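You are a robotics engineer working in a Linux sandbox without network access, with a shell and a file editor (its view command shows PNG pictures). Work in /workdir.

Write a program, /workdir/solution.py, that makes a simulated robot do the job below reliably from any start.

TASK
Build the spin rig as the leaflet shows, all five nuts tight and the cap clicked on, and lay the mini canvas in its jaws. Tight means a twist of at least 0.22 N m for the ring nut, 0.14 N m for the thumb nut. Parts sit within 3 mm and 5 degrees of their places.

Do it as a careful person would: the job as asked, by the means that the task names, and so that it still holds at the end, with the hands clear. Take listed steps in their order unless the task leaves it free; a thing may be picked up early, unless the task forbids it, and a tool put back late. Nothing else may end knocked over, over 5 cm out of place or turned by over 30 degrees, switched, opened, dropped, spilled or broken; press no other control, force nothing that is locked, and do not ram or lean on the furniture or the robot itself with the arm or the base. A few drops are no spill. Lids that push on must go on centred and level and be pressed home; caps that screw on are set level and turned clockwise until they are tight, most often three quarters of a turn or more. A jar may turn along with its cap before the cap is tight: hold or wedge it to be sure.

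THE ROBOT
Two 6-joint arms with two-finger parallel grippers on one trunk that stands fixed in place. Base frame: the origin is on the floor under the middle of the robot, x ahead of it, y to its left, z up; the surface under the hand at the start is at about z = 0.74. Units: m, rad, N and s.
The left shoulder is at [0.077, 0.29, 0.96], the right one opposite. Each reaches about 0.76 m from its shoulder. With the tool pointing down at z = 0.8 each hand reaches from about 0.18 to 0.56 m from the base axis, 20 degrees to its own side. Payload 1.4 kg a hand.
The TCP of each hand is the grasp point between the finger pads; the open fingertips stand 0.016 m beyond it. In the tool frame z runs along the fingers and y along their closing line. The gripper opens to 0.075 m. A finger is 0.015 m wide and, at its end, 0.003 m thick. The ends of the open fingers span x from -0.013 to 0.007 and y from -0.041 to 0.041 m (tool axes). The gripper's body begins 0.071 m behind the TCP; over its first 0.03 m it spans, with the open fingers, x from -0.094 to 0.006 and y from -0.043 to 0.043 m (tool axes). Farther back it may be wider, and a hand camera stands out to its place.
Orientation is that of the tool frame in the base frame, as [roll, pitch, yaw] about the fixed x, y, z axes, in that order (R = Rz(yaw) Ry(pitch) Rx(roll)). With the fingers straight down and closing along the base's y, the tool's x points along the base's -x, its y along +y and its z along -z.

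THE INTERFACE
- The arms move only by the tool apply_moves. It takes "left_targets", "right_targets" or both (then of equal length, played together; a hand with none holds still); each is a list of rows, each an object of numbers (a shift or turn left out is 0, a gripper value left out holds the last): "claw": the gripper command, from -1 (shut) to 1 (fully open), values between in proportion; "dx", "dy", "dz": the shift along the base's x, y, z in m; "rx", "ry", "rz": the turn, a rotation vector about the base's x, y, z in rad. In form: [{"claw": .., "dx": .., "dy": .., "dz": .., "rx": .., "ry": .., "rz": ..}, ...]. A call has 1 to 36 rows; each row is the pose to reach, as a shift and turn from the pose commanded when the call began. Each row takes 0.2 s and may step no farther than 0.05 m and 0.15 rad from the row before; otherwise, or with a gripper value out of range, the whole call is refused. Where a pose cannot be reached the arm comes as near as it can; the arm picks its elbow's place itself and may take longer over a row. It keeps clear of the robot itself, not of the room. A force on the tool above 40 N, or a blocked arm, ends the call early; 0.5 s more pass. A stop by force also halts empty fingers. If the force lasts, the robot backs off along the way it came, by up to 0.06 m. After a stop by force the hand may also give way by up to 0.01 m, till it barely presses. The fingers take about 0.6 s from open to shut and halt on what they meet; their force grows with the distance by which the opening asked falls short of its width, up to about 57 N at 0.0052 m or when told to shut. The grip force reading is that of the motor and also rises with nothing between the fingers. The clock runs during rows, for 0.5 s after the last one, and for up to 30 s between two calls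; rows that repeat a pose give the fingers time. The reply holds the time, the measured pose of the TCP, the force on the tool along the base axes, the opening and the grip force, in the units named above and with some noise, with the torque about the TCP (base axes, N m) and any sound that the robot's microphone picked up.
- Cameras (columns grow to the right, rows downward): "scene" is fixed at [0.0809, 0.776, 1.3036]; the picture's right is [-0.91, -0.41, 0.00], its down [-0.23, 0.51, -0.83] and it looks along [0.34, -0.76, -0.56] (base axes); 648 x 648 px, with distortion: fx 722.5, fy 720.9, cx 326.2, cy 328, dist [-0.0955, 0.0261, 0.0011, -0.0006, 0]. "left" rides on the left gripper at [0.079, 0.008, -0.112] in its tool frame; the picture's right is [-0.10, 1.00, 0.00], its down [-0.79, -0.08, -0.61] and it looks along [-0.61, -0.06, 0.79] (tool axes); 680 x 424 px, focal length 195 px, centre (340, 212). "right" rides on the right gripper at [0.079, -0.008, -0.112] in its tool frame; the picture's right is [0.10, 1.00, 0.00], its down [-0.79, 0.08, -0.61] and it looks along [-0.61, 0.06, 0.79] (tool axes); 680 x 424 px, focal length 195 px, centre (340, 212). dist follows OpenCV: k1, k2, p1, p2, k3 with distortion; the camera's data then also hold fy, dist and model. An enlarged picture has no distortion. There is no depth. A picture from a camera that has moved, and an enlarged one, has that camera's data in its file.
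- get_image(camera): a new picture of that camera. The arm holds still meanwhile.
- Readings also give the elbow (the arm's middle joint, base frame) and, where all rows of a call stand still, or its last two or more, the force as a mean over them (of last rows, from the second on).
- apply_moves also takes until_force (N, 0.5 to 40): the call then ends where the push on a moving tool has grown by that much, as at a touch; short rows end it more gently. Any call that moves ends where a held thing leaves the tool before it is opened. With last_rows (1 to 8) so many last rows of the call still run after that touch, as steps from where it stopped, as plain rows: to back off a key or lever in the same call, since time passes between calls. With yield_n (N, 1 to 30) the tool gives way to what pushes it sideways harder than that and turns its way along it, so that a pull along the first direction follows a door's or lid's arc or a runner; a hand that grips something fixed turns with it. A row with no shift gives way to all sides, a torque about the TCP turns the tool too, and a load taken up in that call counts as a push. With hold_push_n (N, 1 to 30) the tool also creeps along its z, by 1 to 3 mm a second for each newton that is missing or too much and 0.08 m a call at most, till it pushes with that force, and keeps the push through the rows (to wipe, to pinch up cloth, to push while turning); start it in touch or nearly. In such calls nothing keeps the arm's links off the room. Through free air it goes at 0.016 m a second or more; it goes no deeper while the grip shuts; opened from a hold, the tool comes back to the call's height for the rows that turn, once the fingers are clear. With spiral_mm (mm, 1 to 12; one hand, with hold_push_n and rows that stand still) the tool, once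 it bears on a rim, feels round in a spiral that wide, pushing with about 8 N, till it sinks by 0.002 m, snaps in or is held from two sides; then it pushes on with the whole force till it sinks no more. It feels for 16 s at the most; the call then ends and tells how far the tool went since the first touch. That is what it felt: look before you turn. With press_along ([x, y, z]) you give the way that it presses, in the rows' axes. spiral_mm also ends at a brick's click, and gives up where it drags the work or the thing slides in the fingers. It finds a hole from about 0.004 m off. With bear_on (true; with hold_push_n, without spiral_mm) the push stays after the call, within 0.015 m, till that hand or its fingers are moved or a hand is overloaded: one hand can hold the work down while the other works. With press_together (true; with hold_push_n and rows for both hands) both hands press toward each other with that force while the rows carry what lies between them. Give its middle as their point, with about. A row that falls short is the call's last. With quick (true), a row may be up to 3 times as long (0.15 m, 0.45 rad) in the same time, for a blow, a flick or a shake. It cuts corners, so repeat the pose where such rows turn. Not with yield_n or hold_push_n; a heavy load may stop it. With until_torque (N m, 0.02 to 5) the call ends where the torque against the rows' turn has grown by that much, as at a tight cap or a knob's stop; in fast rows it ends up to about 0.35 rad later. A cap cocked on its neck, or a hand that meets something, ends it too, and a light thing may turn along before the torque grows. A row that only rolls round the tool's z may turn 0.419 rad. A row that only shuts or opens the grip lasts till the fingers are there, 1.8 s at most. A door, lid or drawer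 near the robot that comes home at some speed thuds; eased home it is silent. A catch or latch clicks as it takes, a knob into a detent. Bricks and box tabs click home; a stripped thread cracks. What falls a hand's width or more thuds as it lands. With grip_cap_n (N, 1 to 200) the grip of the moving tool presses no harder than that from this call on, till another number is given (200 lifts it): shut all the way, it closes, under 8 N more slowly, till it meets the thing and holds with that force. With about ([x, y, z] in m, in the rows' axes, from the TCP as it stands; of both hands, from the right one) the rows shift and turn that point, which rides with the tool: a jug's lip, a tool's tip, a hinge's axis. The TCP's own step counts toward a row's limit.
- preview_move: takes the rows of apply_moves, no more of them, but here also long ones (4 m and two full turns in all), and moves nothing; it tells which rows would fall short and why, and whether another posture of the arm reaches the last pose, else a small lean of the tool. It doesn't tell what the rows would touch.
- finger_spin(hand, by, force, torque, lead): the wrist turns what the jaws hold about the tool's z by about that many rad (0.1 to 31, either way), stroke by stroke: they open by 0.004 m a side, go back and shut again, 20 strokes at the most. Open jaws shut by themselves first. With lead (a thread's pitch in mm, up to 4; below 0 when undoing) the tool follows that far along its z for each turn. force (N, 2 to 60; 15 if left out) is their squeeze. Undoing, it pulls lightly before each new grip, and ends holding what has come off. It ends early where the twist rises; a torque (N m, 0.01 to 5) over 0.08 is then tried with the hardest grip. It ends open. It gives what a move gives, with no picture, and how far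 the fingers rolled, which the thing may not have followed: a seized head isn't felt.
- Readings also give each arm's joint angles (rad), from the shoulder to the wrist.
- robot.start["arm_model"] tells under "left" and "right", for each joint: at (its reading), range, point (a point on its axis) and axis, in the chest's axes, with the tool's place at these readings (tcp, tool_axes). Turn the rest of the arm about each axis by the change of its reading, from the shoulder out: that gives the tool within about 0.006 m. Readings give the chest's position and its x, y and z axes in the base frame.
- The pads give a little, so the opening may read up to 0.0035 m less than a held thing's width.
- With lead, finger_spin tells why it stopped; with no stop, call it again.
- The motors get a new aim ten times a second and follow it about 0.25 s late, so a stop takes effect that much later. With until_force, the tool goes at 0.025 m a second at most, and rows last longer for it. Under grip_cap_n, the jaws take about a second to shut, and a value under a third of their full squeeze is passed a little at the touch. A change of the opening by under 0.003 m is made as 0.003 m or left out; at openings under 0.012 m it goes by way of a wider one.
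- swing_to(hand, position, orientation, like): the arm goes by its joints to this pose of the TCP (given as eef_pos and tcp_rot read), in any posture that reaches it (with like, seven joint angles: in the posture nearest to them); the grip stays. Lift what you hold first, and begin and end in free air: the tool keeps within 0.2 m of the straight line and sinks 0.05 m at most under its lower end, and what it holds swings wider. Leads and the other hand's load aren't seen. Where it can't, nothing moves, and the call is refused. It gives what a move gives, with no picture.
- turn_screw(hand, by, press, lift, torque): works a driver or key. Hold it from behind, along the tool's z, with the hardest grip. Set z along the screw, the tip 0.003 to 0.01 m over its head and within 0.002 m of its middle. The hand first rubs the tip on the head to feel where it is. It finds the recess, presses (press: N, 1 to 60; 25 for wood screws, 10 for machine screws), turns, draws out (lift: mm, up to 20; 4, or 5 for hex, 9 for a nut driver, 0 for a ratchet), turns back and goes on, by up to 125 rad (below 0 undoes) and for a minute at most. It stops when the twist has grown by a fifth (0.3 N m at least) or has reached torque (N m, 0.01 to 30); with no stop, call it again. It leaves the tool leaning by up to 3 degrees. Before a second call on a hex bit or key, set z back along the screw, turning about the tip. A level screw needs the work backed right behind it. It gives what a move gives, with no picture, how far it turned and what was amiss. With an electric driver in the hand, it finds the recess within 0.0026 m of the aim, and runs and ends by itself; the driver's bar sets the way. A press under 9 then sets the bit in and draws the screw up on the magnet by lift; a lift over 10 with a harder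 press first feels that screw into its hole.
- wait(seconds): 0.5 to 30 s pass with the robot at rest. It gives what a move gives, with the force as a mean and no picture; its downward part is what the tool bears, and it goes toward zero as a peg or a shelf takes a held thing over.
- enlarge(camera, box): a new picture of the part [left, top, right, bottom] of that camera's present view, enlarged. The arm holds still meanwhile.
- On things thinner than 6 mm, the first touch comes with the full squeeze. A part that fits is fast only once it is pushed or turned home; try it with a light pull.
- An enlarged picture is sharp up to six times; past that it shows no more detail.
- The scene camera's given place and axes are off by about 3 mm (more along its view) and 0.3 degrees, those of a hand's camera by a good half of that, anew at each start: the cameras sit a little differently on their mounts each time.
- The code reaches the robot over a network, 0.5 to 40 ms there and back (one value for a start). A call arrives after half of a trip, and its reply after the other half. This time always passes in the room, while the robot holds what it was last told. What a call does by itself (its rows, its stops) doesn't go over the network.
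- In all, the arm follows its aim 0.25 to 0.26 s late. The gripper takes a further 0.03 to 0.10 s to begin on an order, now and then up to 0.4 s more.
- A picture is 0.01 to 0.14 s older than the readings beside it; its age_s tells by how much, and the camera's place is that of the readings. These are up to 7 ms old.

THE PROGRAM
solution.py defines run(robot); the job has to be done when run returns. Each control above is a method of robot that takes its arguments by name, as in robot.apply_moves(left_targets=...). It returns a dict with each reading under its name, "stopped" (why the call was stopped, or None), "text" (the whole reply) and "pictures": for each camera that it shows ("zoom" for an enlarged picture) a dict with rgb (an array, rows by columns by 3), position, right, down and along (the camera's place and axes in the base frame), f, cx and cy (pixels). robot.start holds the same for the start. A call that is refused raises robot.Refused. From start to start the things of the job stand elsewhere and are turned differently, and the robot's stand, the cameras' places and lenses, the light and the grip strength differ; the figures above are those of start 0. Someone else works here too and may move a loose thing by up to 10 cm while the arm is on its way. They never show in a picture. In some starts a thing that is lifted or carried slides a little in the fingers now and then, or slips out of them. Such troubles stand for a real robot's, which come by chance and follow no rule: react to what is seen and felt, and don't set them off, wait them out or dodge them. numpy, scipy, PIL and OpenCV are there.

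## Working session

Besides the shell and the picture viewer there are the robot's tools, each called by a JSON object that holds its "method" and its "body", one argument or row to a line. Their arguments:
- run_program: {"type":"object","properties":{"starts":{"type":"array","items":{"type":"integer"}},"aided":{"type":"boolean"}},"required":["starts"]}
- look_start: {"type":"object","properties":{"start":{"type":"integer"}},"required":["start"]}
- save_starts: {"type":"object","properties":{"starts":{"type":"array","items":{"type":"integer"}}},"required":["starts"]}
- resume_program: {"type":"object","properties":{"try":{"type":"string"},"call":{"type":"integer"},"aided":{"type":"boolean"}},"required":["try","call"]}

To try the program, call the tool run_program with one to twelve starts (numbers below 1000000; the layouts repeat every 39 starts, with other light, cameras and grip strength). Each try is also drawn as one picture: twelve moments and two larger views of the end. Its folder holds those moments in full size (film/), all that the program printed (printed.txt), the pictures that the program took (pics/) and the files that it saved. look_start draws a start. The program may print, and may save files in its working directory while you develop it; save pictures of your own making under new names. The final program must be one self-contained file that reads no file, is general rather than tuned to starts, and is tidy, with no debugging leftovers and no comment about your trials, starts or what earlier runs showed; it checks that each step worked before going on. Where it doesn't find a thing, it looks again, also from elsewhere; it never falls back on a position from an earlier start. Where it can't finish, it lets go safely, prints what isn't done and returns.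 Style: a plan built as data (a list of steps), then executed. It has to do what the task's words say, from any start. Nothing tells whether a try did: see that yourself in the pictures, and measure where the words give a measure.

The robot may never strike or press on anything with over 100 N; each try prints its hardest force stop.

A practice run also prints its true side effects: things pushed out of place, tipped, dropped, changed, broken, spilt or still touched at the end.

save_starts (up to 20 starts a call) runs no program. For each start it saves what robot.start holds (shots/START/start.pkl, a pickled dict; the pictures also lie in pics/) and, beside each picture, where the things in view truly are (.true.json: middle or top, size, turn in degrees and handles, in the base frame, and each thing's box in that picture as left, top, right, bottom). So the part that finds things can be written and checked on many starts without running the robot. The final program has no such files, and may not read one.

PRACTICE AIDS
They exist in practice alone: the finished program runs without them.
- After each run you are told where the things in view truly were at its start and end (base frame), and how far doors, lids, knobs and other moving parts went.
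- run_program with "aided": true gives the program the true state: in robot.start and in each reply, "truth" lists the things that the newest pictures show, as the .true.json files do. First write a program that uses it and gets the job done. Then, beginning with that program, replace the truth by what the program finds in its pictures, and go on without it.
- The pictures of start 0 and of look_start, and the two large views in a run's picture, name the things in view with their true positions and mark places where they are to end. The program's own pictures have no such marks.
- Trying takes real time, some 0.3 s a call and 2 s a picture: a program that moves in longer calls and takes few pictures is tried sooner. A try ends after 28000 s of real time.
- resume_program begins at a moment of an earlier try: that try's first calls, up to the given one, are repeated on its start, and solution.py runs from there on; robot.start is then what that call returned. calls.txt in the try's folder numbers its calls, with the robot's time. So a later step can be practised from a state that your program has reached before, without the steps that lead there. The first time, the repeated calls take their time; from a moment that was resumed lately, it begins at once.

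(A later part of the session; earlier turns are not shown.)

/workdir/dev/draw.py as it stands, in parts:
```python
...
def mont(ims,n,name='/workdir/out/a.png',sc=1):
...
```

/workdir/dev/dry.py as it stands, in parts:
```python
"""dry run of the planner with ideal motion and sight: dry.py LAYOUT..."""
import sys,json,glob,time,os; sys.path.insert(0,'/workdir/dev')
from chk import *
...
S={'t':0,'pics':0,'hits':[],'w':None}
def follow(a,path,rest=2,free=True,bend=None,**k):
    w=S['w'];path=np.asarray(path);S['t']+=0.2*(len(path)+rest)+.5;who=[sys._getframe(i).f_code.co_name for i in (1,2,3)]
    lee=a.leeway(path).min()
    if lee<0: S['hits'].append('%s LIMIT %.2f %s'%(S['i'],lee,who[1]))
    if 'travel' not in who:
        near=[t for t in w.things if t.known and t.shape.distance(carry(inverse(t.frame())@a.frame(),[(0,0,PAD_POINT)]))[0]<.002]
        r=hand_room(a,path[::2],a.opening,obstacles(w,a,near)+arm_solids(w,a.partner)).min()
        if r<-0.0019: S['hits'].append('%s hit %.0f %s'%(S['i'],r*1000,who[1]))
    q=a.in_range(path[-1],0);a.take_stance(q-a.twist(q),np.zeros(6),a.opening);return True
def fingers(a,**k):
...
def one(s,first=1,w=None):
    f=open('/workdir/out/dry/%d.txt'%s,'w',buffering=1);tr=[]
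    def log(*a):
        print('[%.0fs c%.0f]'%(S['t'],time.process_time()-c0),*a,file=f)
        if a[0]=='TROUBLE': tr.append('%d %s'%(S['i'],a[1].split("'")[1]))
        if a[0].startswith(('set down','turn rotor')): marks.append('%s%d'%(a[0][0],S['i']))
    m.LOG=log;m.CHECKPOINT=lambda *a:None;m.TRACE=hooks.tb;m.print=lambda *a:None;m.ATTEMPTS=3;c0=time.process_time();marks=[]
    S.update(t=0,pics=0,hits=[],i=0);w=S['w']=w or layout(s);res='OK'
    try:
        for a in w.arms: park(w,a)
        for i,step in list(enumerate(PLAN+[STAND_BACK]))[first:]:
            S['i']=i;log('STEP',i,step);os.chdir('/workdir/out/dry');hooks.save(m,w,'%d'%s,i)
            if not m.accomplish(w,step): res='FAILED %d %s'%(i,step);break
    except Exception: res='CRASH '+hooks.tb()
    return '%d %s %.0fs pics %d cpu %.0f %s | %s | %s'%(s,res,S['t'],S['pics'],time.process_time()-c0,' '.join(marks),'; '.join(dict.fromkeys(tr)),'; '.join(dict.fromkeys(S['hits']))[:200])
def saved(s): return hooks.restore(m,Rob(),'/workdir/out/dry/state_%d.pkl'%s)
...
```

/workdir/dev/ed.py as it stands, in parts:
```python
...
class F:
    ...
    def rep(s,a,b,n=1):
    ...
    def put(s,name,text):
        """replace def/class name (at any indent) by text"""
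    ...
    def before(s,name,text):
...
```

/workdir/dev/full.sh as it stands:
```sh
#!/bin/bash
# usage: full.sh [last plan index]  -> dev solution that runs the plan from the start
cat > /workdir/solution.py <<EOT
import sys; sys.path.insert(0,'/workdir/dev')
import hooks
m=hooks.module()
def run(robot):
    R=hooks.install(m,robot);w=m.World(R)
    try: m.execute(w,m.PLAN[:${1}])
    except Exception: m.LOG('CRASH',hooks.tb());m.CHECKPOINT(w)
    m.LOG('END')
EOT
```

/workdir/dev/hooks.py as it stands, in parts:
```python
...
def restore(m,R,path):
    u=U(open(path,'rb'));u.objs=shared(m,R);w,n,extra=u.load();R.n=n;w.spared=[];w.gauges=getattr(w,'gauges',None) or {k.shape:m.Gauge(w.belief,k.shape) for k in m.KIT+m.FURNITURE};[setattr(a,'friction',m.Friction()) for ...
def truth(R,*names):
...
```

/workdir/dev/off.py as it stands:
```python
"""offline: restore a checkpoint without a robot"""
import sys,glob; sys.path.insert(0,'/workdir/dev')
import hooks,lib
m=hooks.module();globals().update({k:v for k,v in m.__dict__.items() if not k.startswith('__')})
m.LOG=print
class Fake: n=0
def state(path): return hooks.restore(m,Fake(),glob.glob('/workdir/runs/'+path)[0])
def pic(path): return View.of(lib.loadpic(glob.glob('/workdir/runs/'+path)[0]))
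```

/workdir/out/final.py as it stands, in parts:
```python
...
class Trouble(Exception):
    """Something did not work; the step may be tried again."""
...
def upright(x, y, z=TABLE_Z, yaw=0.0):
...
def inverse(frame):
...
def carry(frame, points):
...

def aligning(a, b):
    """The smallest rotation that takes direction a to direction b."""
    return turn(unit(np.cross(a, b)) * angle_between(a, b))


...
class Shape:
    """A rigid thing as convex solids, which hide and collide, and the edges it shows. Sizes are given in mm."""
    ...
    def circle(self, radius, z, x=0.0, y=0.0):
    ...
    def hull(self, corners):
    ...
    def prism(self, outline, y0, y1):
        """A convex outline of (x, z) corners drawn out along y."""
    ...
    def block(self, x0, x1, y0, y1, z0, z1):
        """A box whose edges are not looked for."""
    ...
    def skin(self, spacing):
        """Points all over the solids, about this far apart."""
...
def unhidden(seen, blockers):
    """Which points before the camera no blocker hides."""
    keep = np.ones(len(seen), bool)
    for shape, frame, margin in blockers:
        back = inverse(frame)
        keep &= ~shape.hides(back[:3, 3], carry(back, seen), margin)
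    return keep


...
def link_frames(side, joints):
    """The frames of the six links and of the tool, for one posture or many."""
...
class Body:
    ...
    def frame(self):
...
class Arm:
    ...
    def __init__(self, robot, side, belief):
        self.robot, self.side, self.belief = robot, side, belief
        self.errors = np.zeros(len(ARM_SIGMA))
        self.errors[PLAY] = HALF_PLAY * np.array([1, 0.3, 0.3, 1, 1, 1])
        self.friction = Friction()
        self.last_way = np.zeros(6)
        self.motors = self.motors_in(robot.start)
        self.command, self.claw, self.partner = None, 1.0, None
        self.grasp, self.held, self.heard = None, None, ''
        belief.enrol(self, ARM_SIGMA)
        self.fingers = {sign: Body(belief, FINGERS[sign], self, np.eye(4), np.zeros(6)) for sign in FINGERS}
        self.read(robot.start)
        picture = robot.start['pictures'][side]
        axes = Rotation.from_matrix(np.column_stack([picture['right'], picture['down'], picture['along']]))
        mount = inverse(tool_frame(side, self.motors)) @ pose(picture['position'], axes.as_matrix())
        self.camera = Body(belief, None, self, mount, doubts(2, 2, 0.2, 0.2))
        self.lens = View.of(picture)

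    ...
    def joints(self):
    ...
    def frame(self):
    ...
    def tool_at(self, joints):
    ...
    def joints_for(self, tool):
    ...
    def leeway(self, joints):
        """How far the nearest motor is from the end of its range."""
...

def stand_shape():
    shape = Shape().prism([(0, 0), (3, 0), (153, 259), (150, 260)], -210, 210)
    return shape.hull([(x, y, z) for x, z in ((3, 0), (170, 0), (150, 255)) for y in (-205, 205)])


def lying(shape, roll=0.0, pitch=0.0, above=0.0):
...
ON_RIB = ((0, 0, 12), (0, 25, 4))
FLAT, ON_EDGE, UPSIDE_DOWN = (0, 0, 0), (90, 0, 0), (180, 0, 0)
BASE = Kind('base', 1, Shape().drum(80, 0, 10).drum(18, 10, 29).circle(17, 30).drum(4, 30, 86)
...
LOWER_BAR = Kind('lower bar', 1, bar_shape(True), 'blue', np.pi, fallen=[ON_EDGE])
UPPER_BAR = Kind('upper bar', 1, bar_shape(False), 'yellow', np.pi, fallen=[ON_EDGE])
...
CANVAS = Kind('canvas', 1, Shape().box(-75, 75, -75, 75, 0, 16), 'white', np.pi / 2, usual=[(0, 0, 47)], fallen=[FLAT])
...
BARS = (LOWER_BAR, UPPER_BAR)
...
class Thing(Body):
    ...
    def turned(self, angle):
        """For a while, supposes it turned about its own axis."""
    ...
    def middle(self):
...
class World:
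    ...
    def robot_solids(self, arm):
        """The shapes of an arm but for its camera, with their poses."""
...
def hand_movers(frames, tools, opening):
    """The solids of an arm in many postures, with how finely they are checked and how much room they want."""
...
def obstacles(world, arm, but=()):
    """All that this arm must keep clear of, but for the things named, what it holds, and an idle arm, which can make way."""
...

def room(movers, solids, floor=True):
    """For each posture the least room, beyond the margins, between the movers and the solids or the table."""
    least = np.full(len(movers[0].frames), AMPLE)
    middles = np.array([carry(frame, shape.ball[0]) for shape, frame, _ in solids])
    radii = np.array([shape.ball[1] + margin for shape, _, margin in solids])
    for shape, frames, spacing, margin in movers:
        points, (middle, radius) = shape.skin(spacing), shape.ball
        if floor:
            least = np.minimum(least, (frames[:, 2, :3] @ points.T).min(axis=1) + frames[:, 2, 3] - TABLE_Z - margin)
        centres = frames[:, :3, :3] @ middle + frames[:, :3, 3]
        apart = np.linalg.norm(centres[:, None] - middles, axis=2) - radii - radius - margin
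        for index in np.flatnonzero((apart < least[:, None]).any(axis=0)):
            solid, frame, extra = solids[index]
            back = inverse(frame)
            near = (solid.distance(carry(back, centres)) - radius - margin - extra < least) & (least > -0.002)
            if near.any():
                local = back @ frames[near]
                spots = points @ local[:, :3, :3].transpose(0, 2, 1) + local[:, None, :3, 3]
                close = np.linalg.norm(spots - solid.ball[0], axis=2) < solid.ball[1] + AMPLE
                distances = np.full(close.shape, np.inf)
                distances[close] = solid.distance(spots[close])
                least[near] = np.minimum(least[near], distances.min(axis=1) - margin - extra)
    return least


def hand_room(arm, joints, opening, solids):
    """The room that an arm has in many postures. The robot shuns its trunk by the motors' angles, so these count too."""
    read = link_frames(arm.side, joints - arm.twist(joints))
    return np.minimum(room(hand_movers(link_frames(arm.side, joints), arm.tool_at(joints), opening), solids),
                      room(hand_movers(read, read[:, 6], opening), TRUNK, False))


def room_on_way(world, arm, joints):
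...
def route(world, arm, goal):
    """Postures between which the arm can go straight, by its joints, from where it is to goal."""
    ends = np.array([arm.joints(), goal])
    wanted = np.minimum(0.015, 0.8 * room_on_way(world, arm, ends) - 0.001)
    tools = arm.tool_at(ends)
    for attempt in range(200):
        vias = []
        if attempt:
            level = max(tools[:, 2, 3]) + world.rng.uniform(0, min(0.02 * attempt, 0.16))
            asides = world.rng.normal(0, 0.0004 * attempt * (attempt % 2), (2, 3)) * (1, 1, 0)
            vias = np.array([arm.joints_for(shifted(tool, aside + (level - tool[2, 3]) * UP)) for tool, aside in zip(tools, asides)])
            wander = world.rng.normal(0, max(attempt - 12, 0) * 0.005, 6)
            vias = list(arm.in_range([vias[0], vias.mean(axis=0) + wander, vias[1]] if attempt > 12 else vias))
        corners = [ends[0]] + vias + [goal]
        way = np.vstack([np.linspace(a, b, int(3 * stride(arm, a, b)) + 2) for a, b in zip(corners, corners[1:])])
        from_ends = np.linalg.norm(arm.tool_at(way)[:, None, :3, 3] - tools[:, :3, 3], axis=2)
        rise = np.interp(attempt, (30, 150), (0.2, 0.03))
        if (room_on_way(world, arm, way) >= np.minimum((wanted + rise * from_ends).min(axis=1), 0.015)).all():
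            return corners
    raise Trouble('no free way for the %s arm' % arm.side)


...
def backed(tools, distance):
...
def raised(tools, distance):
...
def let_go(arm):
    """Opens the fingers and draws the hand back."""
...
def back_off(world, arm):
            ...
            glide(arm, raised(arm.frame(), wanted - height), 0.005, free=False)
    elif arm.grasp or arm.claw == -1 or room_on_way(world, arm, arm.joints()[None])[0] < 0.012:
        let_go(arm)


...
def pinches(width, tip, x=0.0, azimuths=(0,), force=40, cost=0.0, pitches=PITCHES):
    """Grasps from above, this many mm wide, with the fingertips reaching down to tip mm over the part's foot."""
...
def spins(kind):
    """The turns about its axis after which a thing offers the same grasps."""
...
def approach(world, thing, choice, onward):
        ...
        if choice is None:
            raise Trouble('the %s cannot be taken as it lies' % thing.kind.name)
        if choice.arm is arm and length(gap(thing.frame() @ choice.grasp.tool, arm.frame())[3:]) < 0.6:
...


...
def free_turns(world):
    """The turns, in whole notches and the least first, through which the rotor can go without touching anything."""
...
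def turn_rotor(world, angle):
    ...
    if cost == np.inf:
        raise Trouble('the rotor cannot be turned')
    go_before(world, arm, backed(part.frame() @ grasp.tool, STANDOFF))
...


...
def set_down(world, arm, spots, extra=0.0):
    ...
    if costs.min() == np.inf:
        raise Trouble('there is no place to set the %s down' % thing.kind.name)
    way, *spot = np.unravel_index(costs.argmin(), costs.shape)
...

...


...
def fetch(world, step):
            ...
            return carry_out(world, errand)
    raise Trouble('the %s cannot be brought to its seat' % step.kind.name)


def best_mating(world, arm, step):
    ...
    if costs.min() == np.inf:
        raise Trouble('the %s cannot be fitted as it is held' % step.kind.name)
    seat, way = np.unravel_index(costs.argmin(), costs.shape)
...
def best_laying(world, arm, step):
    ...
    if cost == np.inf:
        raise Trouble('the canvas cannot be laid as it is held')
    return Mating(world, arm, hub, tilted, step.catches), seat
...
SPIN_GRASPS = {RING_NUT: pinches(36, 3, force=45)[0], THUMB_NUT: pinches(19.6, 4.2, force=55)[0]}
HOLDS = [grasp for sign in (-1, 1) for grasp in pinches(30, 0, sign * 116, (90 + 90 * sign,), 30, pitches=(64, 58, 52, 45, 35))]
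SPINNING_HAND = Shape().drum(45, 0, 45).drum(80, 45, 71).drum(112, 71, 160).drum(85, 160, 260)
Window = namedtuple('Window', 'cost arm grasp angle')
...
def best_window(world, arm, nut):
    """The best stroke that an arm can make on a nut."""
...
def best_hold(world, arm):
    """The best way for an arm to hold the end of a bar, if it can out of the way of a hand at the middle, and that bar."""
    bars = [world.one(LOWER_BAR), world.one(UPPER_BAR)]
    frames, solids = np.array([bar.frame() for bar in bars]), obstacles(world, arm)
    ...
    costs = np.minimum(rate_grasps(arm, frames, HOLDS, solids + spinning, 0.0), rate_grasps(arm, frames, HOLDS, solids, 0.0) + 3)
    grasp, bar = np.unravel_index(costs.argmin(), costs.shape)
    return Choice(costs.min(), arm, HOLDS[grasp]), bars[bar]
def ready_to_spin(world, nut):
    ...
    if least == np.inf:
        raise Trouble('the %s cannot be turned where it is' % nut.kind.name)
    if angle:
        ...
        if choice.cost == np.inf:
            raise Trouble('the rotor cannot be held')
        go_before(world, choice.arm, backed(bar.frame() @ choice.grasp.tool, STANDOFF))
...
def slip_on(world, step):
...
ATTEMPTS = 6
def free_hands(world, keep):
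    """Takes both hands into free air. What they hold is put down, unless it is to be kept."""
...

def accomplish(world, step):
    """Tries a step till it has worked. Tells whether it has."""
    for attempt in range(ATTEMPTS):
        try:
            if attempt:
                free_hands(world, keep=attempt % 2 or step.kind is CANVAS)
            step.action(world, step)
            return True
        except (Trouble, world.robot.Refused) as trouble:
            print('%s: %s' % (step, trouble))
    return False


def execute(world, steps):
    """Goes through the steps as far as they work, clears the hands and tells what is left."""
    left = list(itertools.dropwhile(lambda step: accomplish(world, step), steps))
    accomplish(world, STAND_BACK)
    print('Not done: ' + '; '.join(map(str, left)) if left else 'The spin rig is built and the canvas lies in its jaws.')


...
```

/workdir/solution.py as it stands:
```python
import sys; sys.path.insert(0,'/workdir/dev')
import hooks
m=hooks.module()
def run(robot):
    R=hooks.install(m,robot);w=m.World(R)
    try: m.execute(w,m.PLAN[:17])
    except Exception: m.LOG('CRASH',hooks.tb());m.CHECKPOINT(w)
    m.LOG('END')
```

```bash
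cd /workdir; cat > /tmp/e.py <<'EOF'
import sys;sys.path.insert(0,'/workdir/dev')
from ed import F
f=F('j_move')
f.rep('''    elif arm.grasp or arm.claw == -1 or room_on_way(world, arm, arm.joints()[None])[0] < 0.012:
        let_go(arm)''','''    elif arm.grasp or arm.claw == -1 or finger_room(world, arm) < 0.01:
        let_go(arm)''')
f.before('stride','''
def finger_room(world, arm):
    return room([Mover(finger.shape, finger.frame()[None], 0.004, 0.0) for finger in arm.fingers.values()], obstacles(world, arm))[0]
''')
F('a_head').put('aligning','')
F('g_parts').rep("FLAT, ON_EDGE, UPSIDE_DOWN = (0, 0, 0), (90, 0, 0), (180, 0, 0)","FLAT, ON_EDGE = (0, 0, 0), (90, 0, 0)")
F('dev/dry.py').rep("if 'travel' not in who:","if 'travel' not in who and who[:2]!=['roll','turn_rotor']:")
EOF
python /tmp/e.py; python dev/dry.py 3 4 5 6 7 8; dev/full.sh
```

```text
3 FAILED 23 screw on (thumb nut) 1473s pics 304 cpu 89 s10 t21 | 23 the thumb nut cannot be brought to its seat | 
4 OK 1833s pics 356 cpu 59 t14 t21 t22 t23 t24 |  | 
5 OK 1781s pics 352 cpu 46 t14 t20 t22 t24 |  | 
6 FAILED 14 screw on (ring nut) 365s pics 140 cpu 25 t11 | 14 there is no room to turn the ring nut | 
7 OK 1783s pics 347 cpu 58 t21 |  | 24 hit -8 let_go
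8 OK 1809s pics 353 cpu 52 t19 t21 t23 |  | 24 hit -8 let_go
```

```bash
cd /workdir; cat >> dev/off.py <<'EOF'
def why(w,arm,tool,opening,solids=None):
    """limiting factor of one hand pose"""
    q=arm.joints_for(tool)[None];o=[]
    if arm.leeway(q)[0]<.03: mo=q[0]-arm.errors[OFFSET];return 'j%d'%(1+np.minimum(mo-JOINT_LOW,JOINT_HIGH-mo).argmin())
    names={id(k.shape):k.name for k in KIT+FURNITURE};solids=solids or obstacles(w,arm)
    for n,mv in zip('fore wrist palm cam fing root fing root'.split(),hand_movers(link_frames(arm.side,q),arm.tool_at(q),opening)):
        if room([mv],TRUNK[1:])[0]<=0: o.append(n+'-floor')
        o+=[n+'-'+names.get(id(s[0]),'robot') for s in solids if room([mv],[s],False)[0]<=0]
    return o[0] if o else ('ok' if hand_room(arm,q,opening,solids)[0]>0 else 'read-trunk')
def plan_view(w,extra=(),sc=900):
    im=np.full((int(.85*sc),int(1.3*sc),3),255,np.uint8)
    def dots(P,c):
        for p in P: cv2.circle(im,(int((.7-p[1])*sc),int((.9-p[0])*sc)),1,c,-1)
    dots(PLATFORM.skin(.02),(160,160,160))
    for i,t in enumerate(w.things):
        if t.known: dots(carry(t.frame(),t.shape.skin(.012 if t.kind is STAND else .004)),{'yellow':(0,180,220),'blue':(220,60,0),'red':(0,0,220),'dark':(40,40,40),'white':(200,200,150)}.get(t.kind.colour,(130,130,130)))
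    for shape,fr in extra: dots(carry(fr,shape.skin(.012)),(0,160,0))
    return im
EOF
cat > dev/x.py <<'EOF'
from dry import *
from collections import Counter
from draw import mont
m.LOG=print
w,i=saved(3);t=[t for t in w.all(THUMB_NUT) if not t.fitted][0];print(t.middle()*1000);a=w.arms[0]
for p,g in zip(PITCHES,GRASPS[THUMB_NUT]):
    print(p,Counter(next((r+'@%d'%k for k,r in enumerate([why(w,a,x,g.width+.012) for x in (T,backed(T,.05),raised(T,.05))]) if r!='ok'),'ok') for T in t.frame()@spins(THUMB_NUT)@g.tool))
ims=[plan_view(w,sc=500)]
w,i=saved(6);ims.append(plan_view(w,[x for a in w.arms for x in w.robot_solids(a)[2:]],sc=500));mont(ims,2)
EOF
cd dev; python x.py; tail -12 ../out/dry/6.txt | cut -c1-150
```

```text
[631.3 406.7 745.5]
0 Counter({'j3@0': 18, 'j6@0': 6})
10 Counter({'j3@0': 17, 'j6@0': 7})
-10 Counter({'j3@0': 17, 'j6@0': 7})
20 Counter({'j3@0': 17, 'j6@0': 7})
-20 Counter({'j3@0': 16, 'j6@0': 7, 'cam-leaflet stand@0': 1})
30 Counter({'j3@0': 9, 'j6@0': 8, 'wrist-leaflet stand@0': 4, 'palm-leaflet stand@0': 3})
-30 Counter({'j3@0': 8, 'j4@0': 7, 'j6@0': 7, 'cam-leaflet stand@0': 1, 'fore-leaflet stand@0': 1})
38 Counter({'j6@0': 7, 'j3@0': 6, 'palm-leaflet stand@0': 4, 'wrist-leaflet stand@0': 4, 'j4@0': 3})
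45 Counter({'j6@0': 7, 'wrist-leaflet stand@0': 5, 'j3@0': 5, 'palm-leaflet stand@0': 4, 'j4@0': 3})
51 Counter({'j6@0': 7, 'palm-leaflet stand@0': 5, 'j3@0': 4, 'j4@0': 4, 'wrist-leaflet stand@0': 3, 'cam-floor@0': 1})
[347s c24]   shut 29.0 of 30.0
[347s c24] TROUBLE EXC Trouble('there is no room to turn the ring nut') @ screw_on:27 tighten:97 ready_to_spin:55
[350s c24] spin 0 5.61131225987031 0.0
[353s c24]   servo [0. 0. 0.] tilt 0.0
[355s c24]   servo [0. 0. 0.] tilt 0.0
[356s c24]   shut 29.0 of 30.0
[356s c24] TROUBLE EXC Trouble('there is no room to turn the ring nut') @ screw_on:27 tighten:97 ready_to_spin:55
[359s c24] spin 0 5.61131225987031 0.0
[362s c25]   servo [0. 0. 0.] tilt 0.0
[364s c25]   servo [0. 0. 0.] tilt 0.0
[365s c25]   shut 29.0 of 30.0
[365s c25] TROUBLE EXC Trouble('there is no room to turn the ring nut') @ screw_on:27 tighten:97 ready_to_spin:55
```

View /workdir/out/a.png

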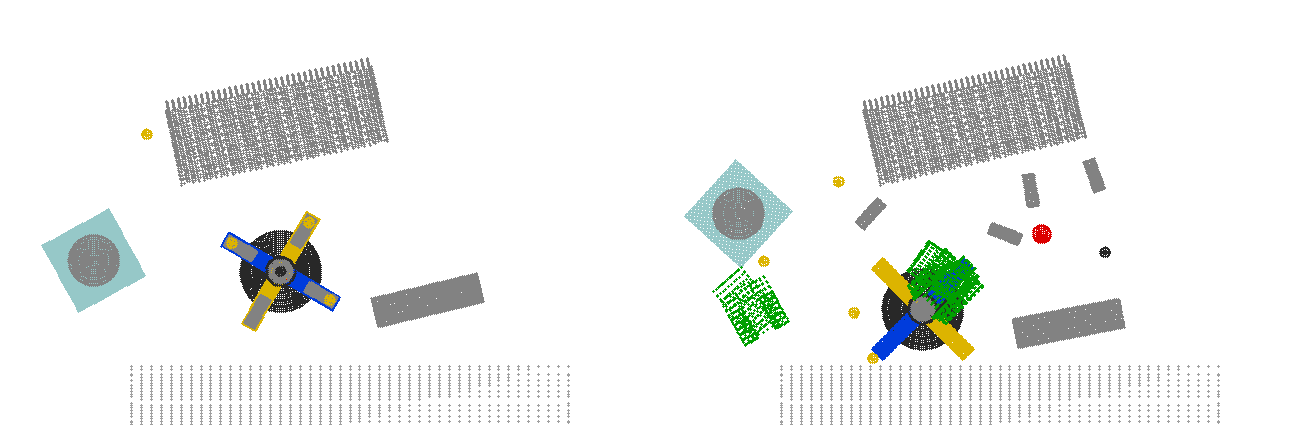

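```bash
cd /workdir; cat > dev/x.py <<'EOF'
from dry import *
m.LOG=print
w,i=saved(3);t=[t for t in w.all(THUMB_NUT) if not t.fitted][0];a=w.arms[0];st=w.one(STAND)
print(carry(inverse(st.frame()),t.middle())*1000)
for p in (34,38,42,45,48,51,54):
    g=pinches(19.6,2.5,pitches=[p])[0];o=[]
    for h in range(-45,16,10):
        T=upright(*t.middle()[:2],TABLE_Z,h*DEG)@g.tool;q=a.joints_for(np.array([T,backed(T,.05),raised(T,.05)]))
        o.append('%d:%.2f/%.0f'%(h,a.leeway(q).min(),1000*room(hand_movers(link_frames(a.side,q),a.tool_at(q),.032),[(st.shape,st.frame(),-.02)],False).min()-28))
    print(p,*o)
w,i=saved(6);m.CHECKPOINT=lambda *a:None;S['w']=w;S['i']=0;m.LOG=lambda *a:None;slip_on(w,PLAN[14]);nut=w.one(RING_NUT)
for ang in free_turns(w):
  with w.one(HUB).turned(ang):
    for a in w.arms:
        c,bar=best_hold(w,a.partner);win=best_window(w,a,nut);T=bar.frame()@c.grasp.tool
        print(round(ang/DEG),a.side,'win %.1f %d'%(win.cost,win.angle/DEG),'hold %.1f'%c.cost,T[:3,3]*1000,T[:3,2])
EOF
cd dev; python x.py; ls ../runs/055_start3/film
```

```text
[113.9 258.    5.5]
34 -45:0.08/-17 -35:0.37/-20 -25:0.53/-21 -15:0.63/-20 -5:0.70/-17 5:0.73/-12 15:0.73/-12
38 -45:0.27/-11 -35:0.52/-14 -25:0.67/-16 -15:0.77/-16 -5:0.83/-15 5:0.87/-11 15:0.87/-12
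42 -45:0.40/-4 -35:0.63/-11 -25:0.79/-12 -15:0.89/-13 -5:0.95/-12 5:0.99/-12 15:0.99/-12
45 -45:0.48/-4 -35:0.71/-7 -25:0.86/-10 -15:0.97/-11 -5:1.03/-11 5:1.07/-11 15:1.07/-12
48 -45:0.55/1 -35:0.78/-3 -25:0.93/-7 -15:1.04/-11 -5:1.07/-10 5:1.09/-12 15:1.09/-12
51 -45:0.61/6 -35:0.80/-0 -25:0.92/-3 -15:1.06/-6 -5:1.08/-12 5:1.09/-12 15:1.09/-12
54 -45:0.65/11 -35:0.75/4 -25:0.88/-2 -15:1.04/-3 -5:1.08/-8 5:1.09/-11 15:1.09/-12
0 left win 2.1 210 hold 3.5 [368.2  67.8 810.2] [-0.4  0.4 -0.8]
0 right win inf 45 hold inf [192.7 243.3 806. ] [ 0.6 -0.6 -0.4]
00_0s.png
01_12s.png
02_29s.png
03_46s.png
04_96s.png
05_113s.png
06_142s.png
07_167s.png
08_208s.png
09_233s.png
10_276s.png
11_304s.png
```

View /workdir/shots/3/pics/000_scene.png

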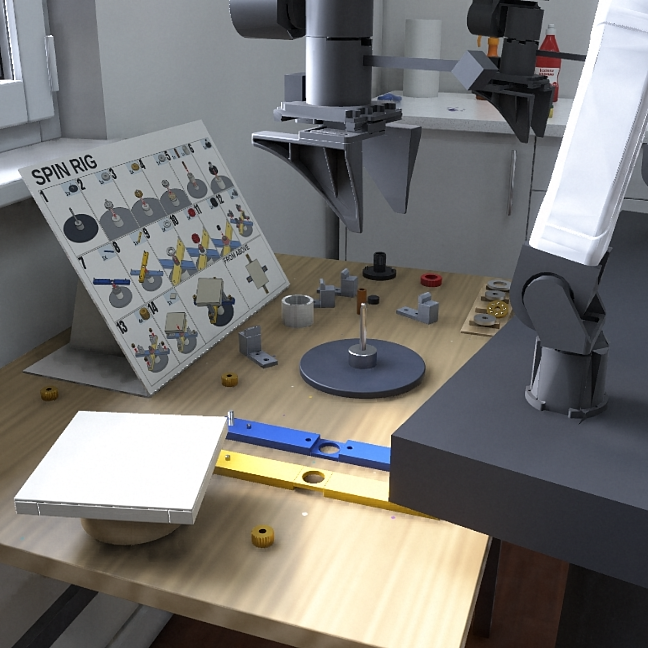

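```bash
cd /workdir; cat > /tmp/e.py <<'EOF'
import sys;sys.path.insert(0,'/workdir/dev')
from ed import F
F('a_head').before('Dropped','''
class NoRoom(Trouble):
    """No way was found that keeps the usual distance from everything."""
''')
F('g_parts').put('stand_shape','''
def stand_shape():
    shape = Shape().prism([(0, 0), (3, 0), (153, 259), (150, 260)], -210, 210).block(3, 170, -210, 210, 0, 3)
    return shape.hull([(x, y, z) for x, z in ((3, 0), (170, 0), (150, 255)) for y in (-170, 170)])
''')
F('f_arm').rep("self.grasp, self.held, self.heard = None, None, ''\n","self.grasp, self.held, self.heard, self.caution = None, None, '', 1.0\n")
F('dev/hooks.py').rep("[setattr(a,'heard','') for a in w.arms]","[setattr(a,'caution',1.0) for a in w.arms]")
f=F('j_move')
f.rep("def room(movers, solids, floor=True):\n    \"\"\"For each posture the least room, beyond the margins,","def room(movers, solids, floor=True, caution=1.0):\n    \"\"\"For each posture the least room, beyond this share of the margins,")
f.rep("points, (middle, radius) = shape.skin(spacing), shape.ball\n","points, (middle, radius), margin = shape.skin(spacing), shape.ball, caution * margin\n")
f.rep("            back = inverse(frame)\n","            back, extra = inverse(frame), caution * extra\n")
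f.rep("arm.tool_at(joints), opening), solids),","arm.tool_at(joints), opening), solids, True, arm.caution),")
f.rep("Trouble('no free way","NoRoom('no free way")
F('m_handle').rep("Trouble('the %s cannot be taken","NoRoom('the %s cannot be taken")
F('o_rotor').rep("Trouble('the rotor cannot","NoRoom('the rotor cannot")
f=F('p_fetch')
for t in("there is no place","the %s cannot be brought","the %s cannot be fitted","the canvas cannot be laid"): f.rep("Trouble('"+t,"NoRoom('"+t)
f=F('q_screw')
for t in("the %s cannot be turned","the rotor cannot be held","there is no room"): f.rep("Trouble('"+t,"NoRoom('"+t)
f.rep('''HOLDS = [grasp for sign in (-1, 1) for grasp in pinches(30, 0, sign * 116, (90 + 90 * sign,), 30, pitches=(64, 58, 52, 45, 35))]''',
'''HOLDS = [grasp for sign in (-1, 1) for grasp in pinches(30, 0, sign * 116, (90 + 90 * sign,), 30, pitches=(64, 58, 52, 45, 35))
         + pinches(6, 13, sign * 113, range(0, 360, 20), 30, 1.0, (64, 55, 45))]''')
f.rep("    grasp, bar = np.unravel_index","    costs += [[grasp.cost] for grasp in HOLDS]\n    grasp, bar = np.unravel_index")
f.rep("[world.one(LOWER_BAR), world.one(UPPER_BAR)]","[world.one(kind) for kind in BARS]")
F('z_plan').put('accomplish','''
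def accomplish(world, step):
    """Tries a step till it has worked, keeping less distance each time that there was no room. Tells whether it has."""
    caution = 1.0
    for attempt in range(ATTEMPTS):
        for arm in world.arms:
            arm.caution = caution
        try:
            if attempt:
                free_hands(world, keep=step.kind is CANVAS or bool(step.seats) and attempt % 2)
            step.action(world, step)
            return True
        except (Trouble, world.robot.Refused) as trouble:
            print('%s: %s' % (step, trouble))
            LOG('TROUBLE', TRACE())
            CHECKPOINT(world)
            caution *= 0.45 if isinstance(trouble, NoRoom) else 1
    return False
''')
F('dev/sum.py').rep('''TROUBLE EXC Trouble\\(''','''TROUBLE EXC \\w+\\(''')
F('dev/dry.py').rep("m.ATTEMPTS=3","m.ATTEMPTS=4")
EOF
python /tmp/e.py; python dev/build.py; python dev/dry.py again 3 6
```

```text
unused {'finger_shape', 'angle_between', 'make_room'} [] 2600 lines
3 OK 320s pics 41 cpu 20 t23 | 23 the thumb nut cannot be brought to its seat | 24 hit -4 let_go; 25 LIMIT -0.01 let_go; 25 hit -4 let_go
6 FAILED 22 screw on (thumb nut) 874s pics 160 cpu 19  | 22 the thumb nut cannot be turned where it is | 
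```

```bash
cd /workdir && wc -l src/*.py && ls dev
```

```text
A stop of one hand resets the commanded pose of BOTH hands. Checkpoint 041 call 522 = ring nut tight (set right arm .command=None after restore).
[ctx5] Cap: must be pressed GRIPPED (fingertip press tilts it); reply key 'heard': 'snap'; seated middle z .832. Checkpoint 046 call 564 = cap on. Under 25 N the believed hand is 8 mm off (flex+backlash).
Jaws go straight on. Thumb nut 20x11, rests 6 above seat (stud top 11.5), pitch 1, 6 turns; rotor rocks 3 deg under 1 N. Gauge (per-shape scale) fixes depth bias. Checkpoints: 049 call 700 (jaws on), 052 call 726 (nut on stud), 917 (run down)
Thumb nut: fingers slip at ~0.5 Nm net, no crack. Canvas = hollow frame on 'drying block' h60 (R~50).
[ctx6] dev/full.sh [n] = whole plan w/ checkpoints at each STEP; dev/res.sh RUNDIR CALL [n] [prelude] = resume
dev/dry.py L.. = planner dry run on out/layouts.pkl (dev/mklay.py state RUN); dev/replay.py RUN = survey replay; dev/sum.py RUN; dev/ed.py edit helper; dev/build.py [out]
    98 src/a_head.py
   130 src/b_shape.py
   184 src/c_view.py
    86 src/d_robot.py
    80 src/e_belief.py
   209 src/f_arm.py
    96 src/g_parts.py
   148 src/h_world.py
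   229 src/i_find.py
   196 src/j_move.py
   146 src/k_look.py
   124 src/l_grasp.py
   186 src/m_handle.py
   154 src/n_mount.py
    66 src/o_rotor.py
   202 src/p_fetch.py
   122 src/q_screw.py
   139 src/z_plan.py
  2595 total
__pycache__
an2.py
an3.py
an4.py
armerr.py
armfit.py
base0.py
build.py
c_view_old.py
chk.py
col.py
det.py
det2.py
det3.py
draw.py
dry.py
ed.py
fing.py
fing2.py
full.sh
go.sh
hooks.py
lagfit.py
lay.py
lg.sh
lib.py
measure.py
mklay.py
off.py
ov.py
play.py
pv.py
replay.py
res.sh
sc.py
shots.py
sum.py
t_fine.py
t_go.py
t_kp.py
t_sp.py
t_sw.py
t_thread.py
x.py
```

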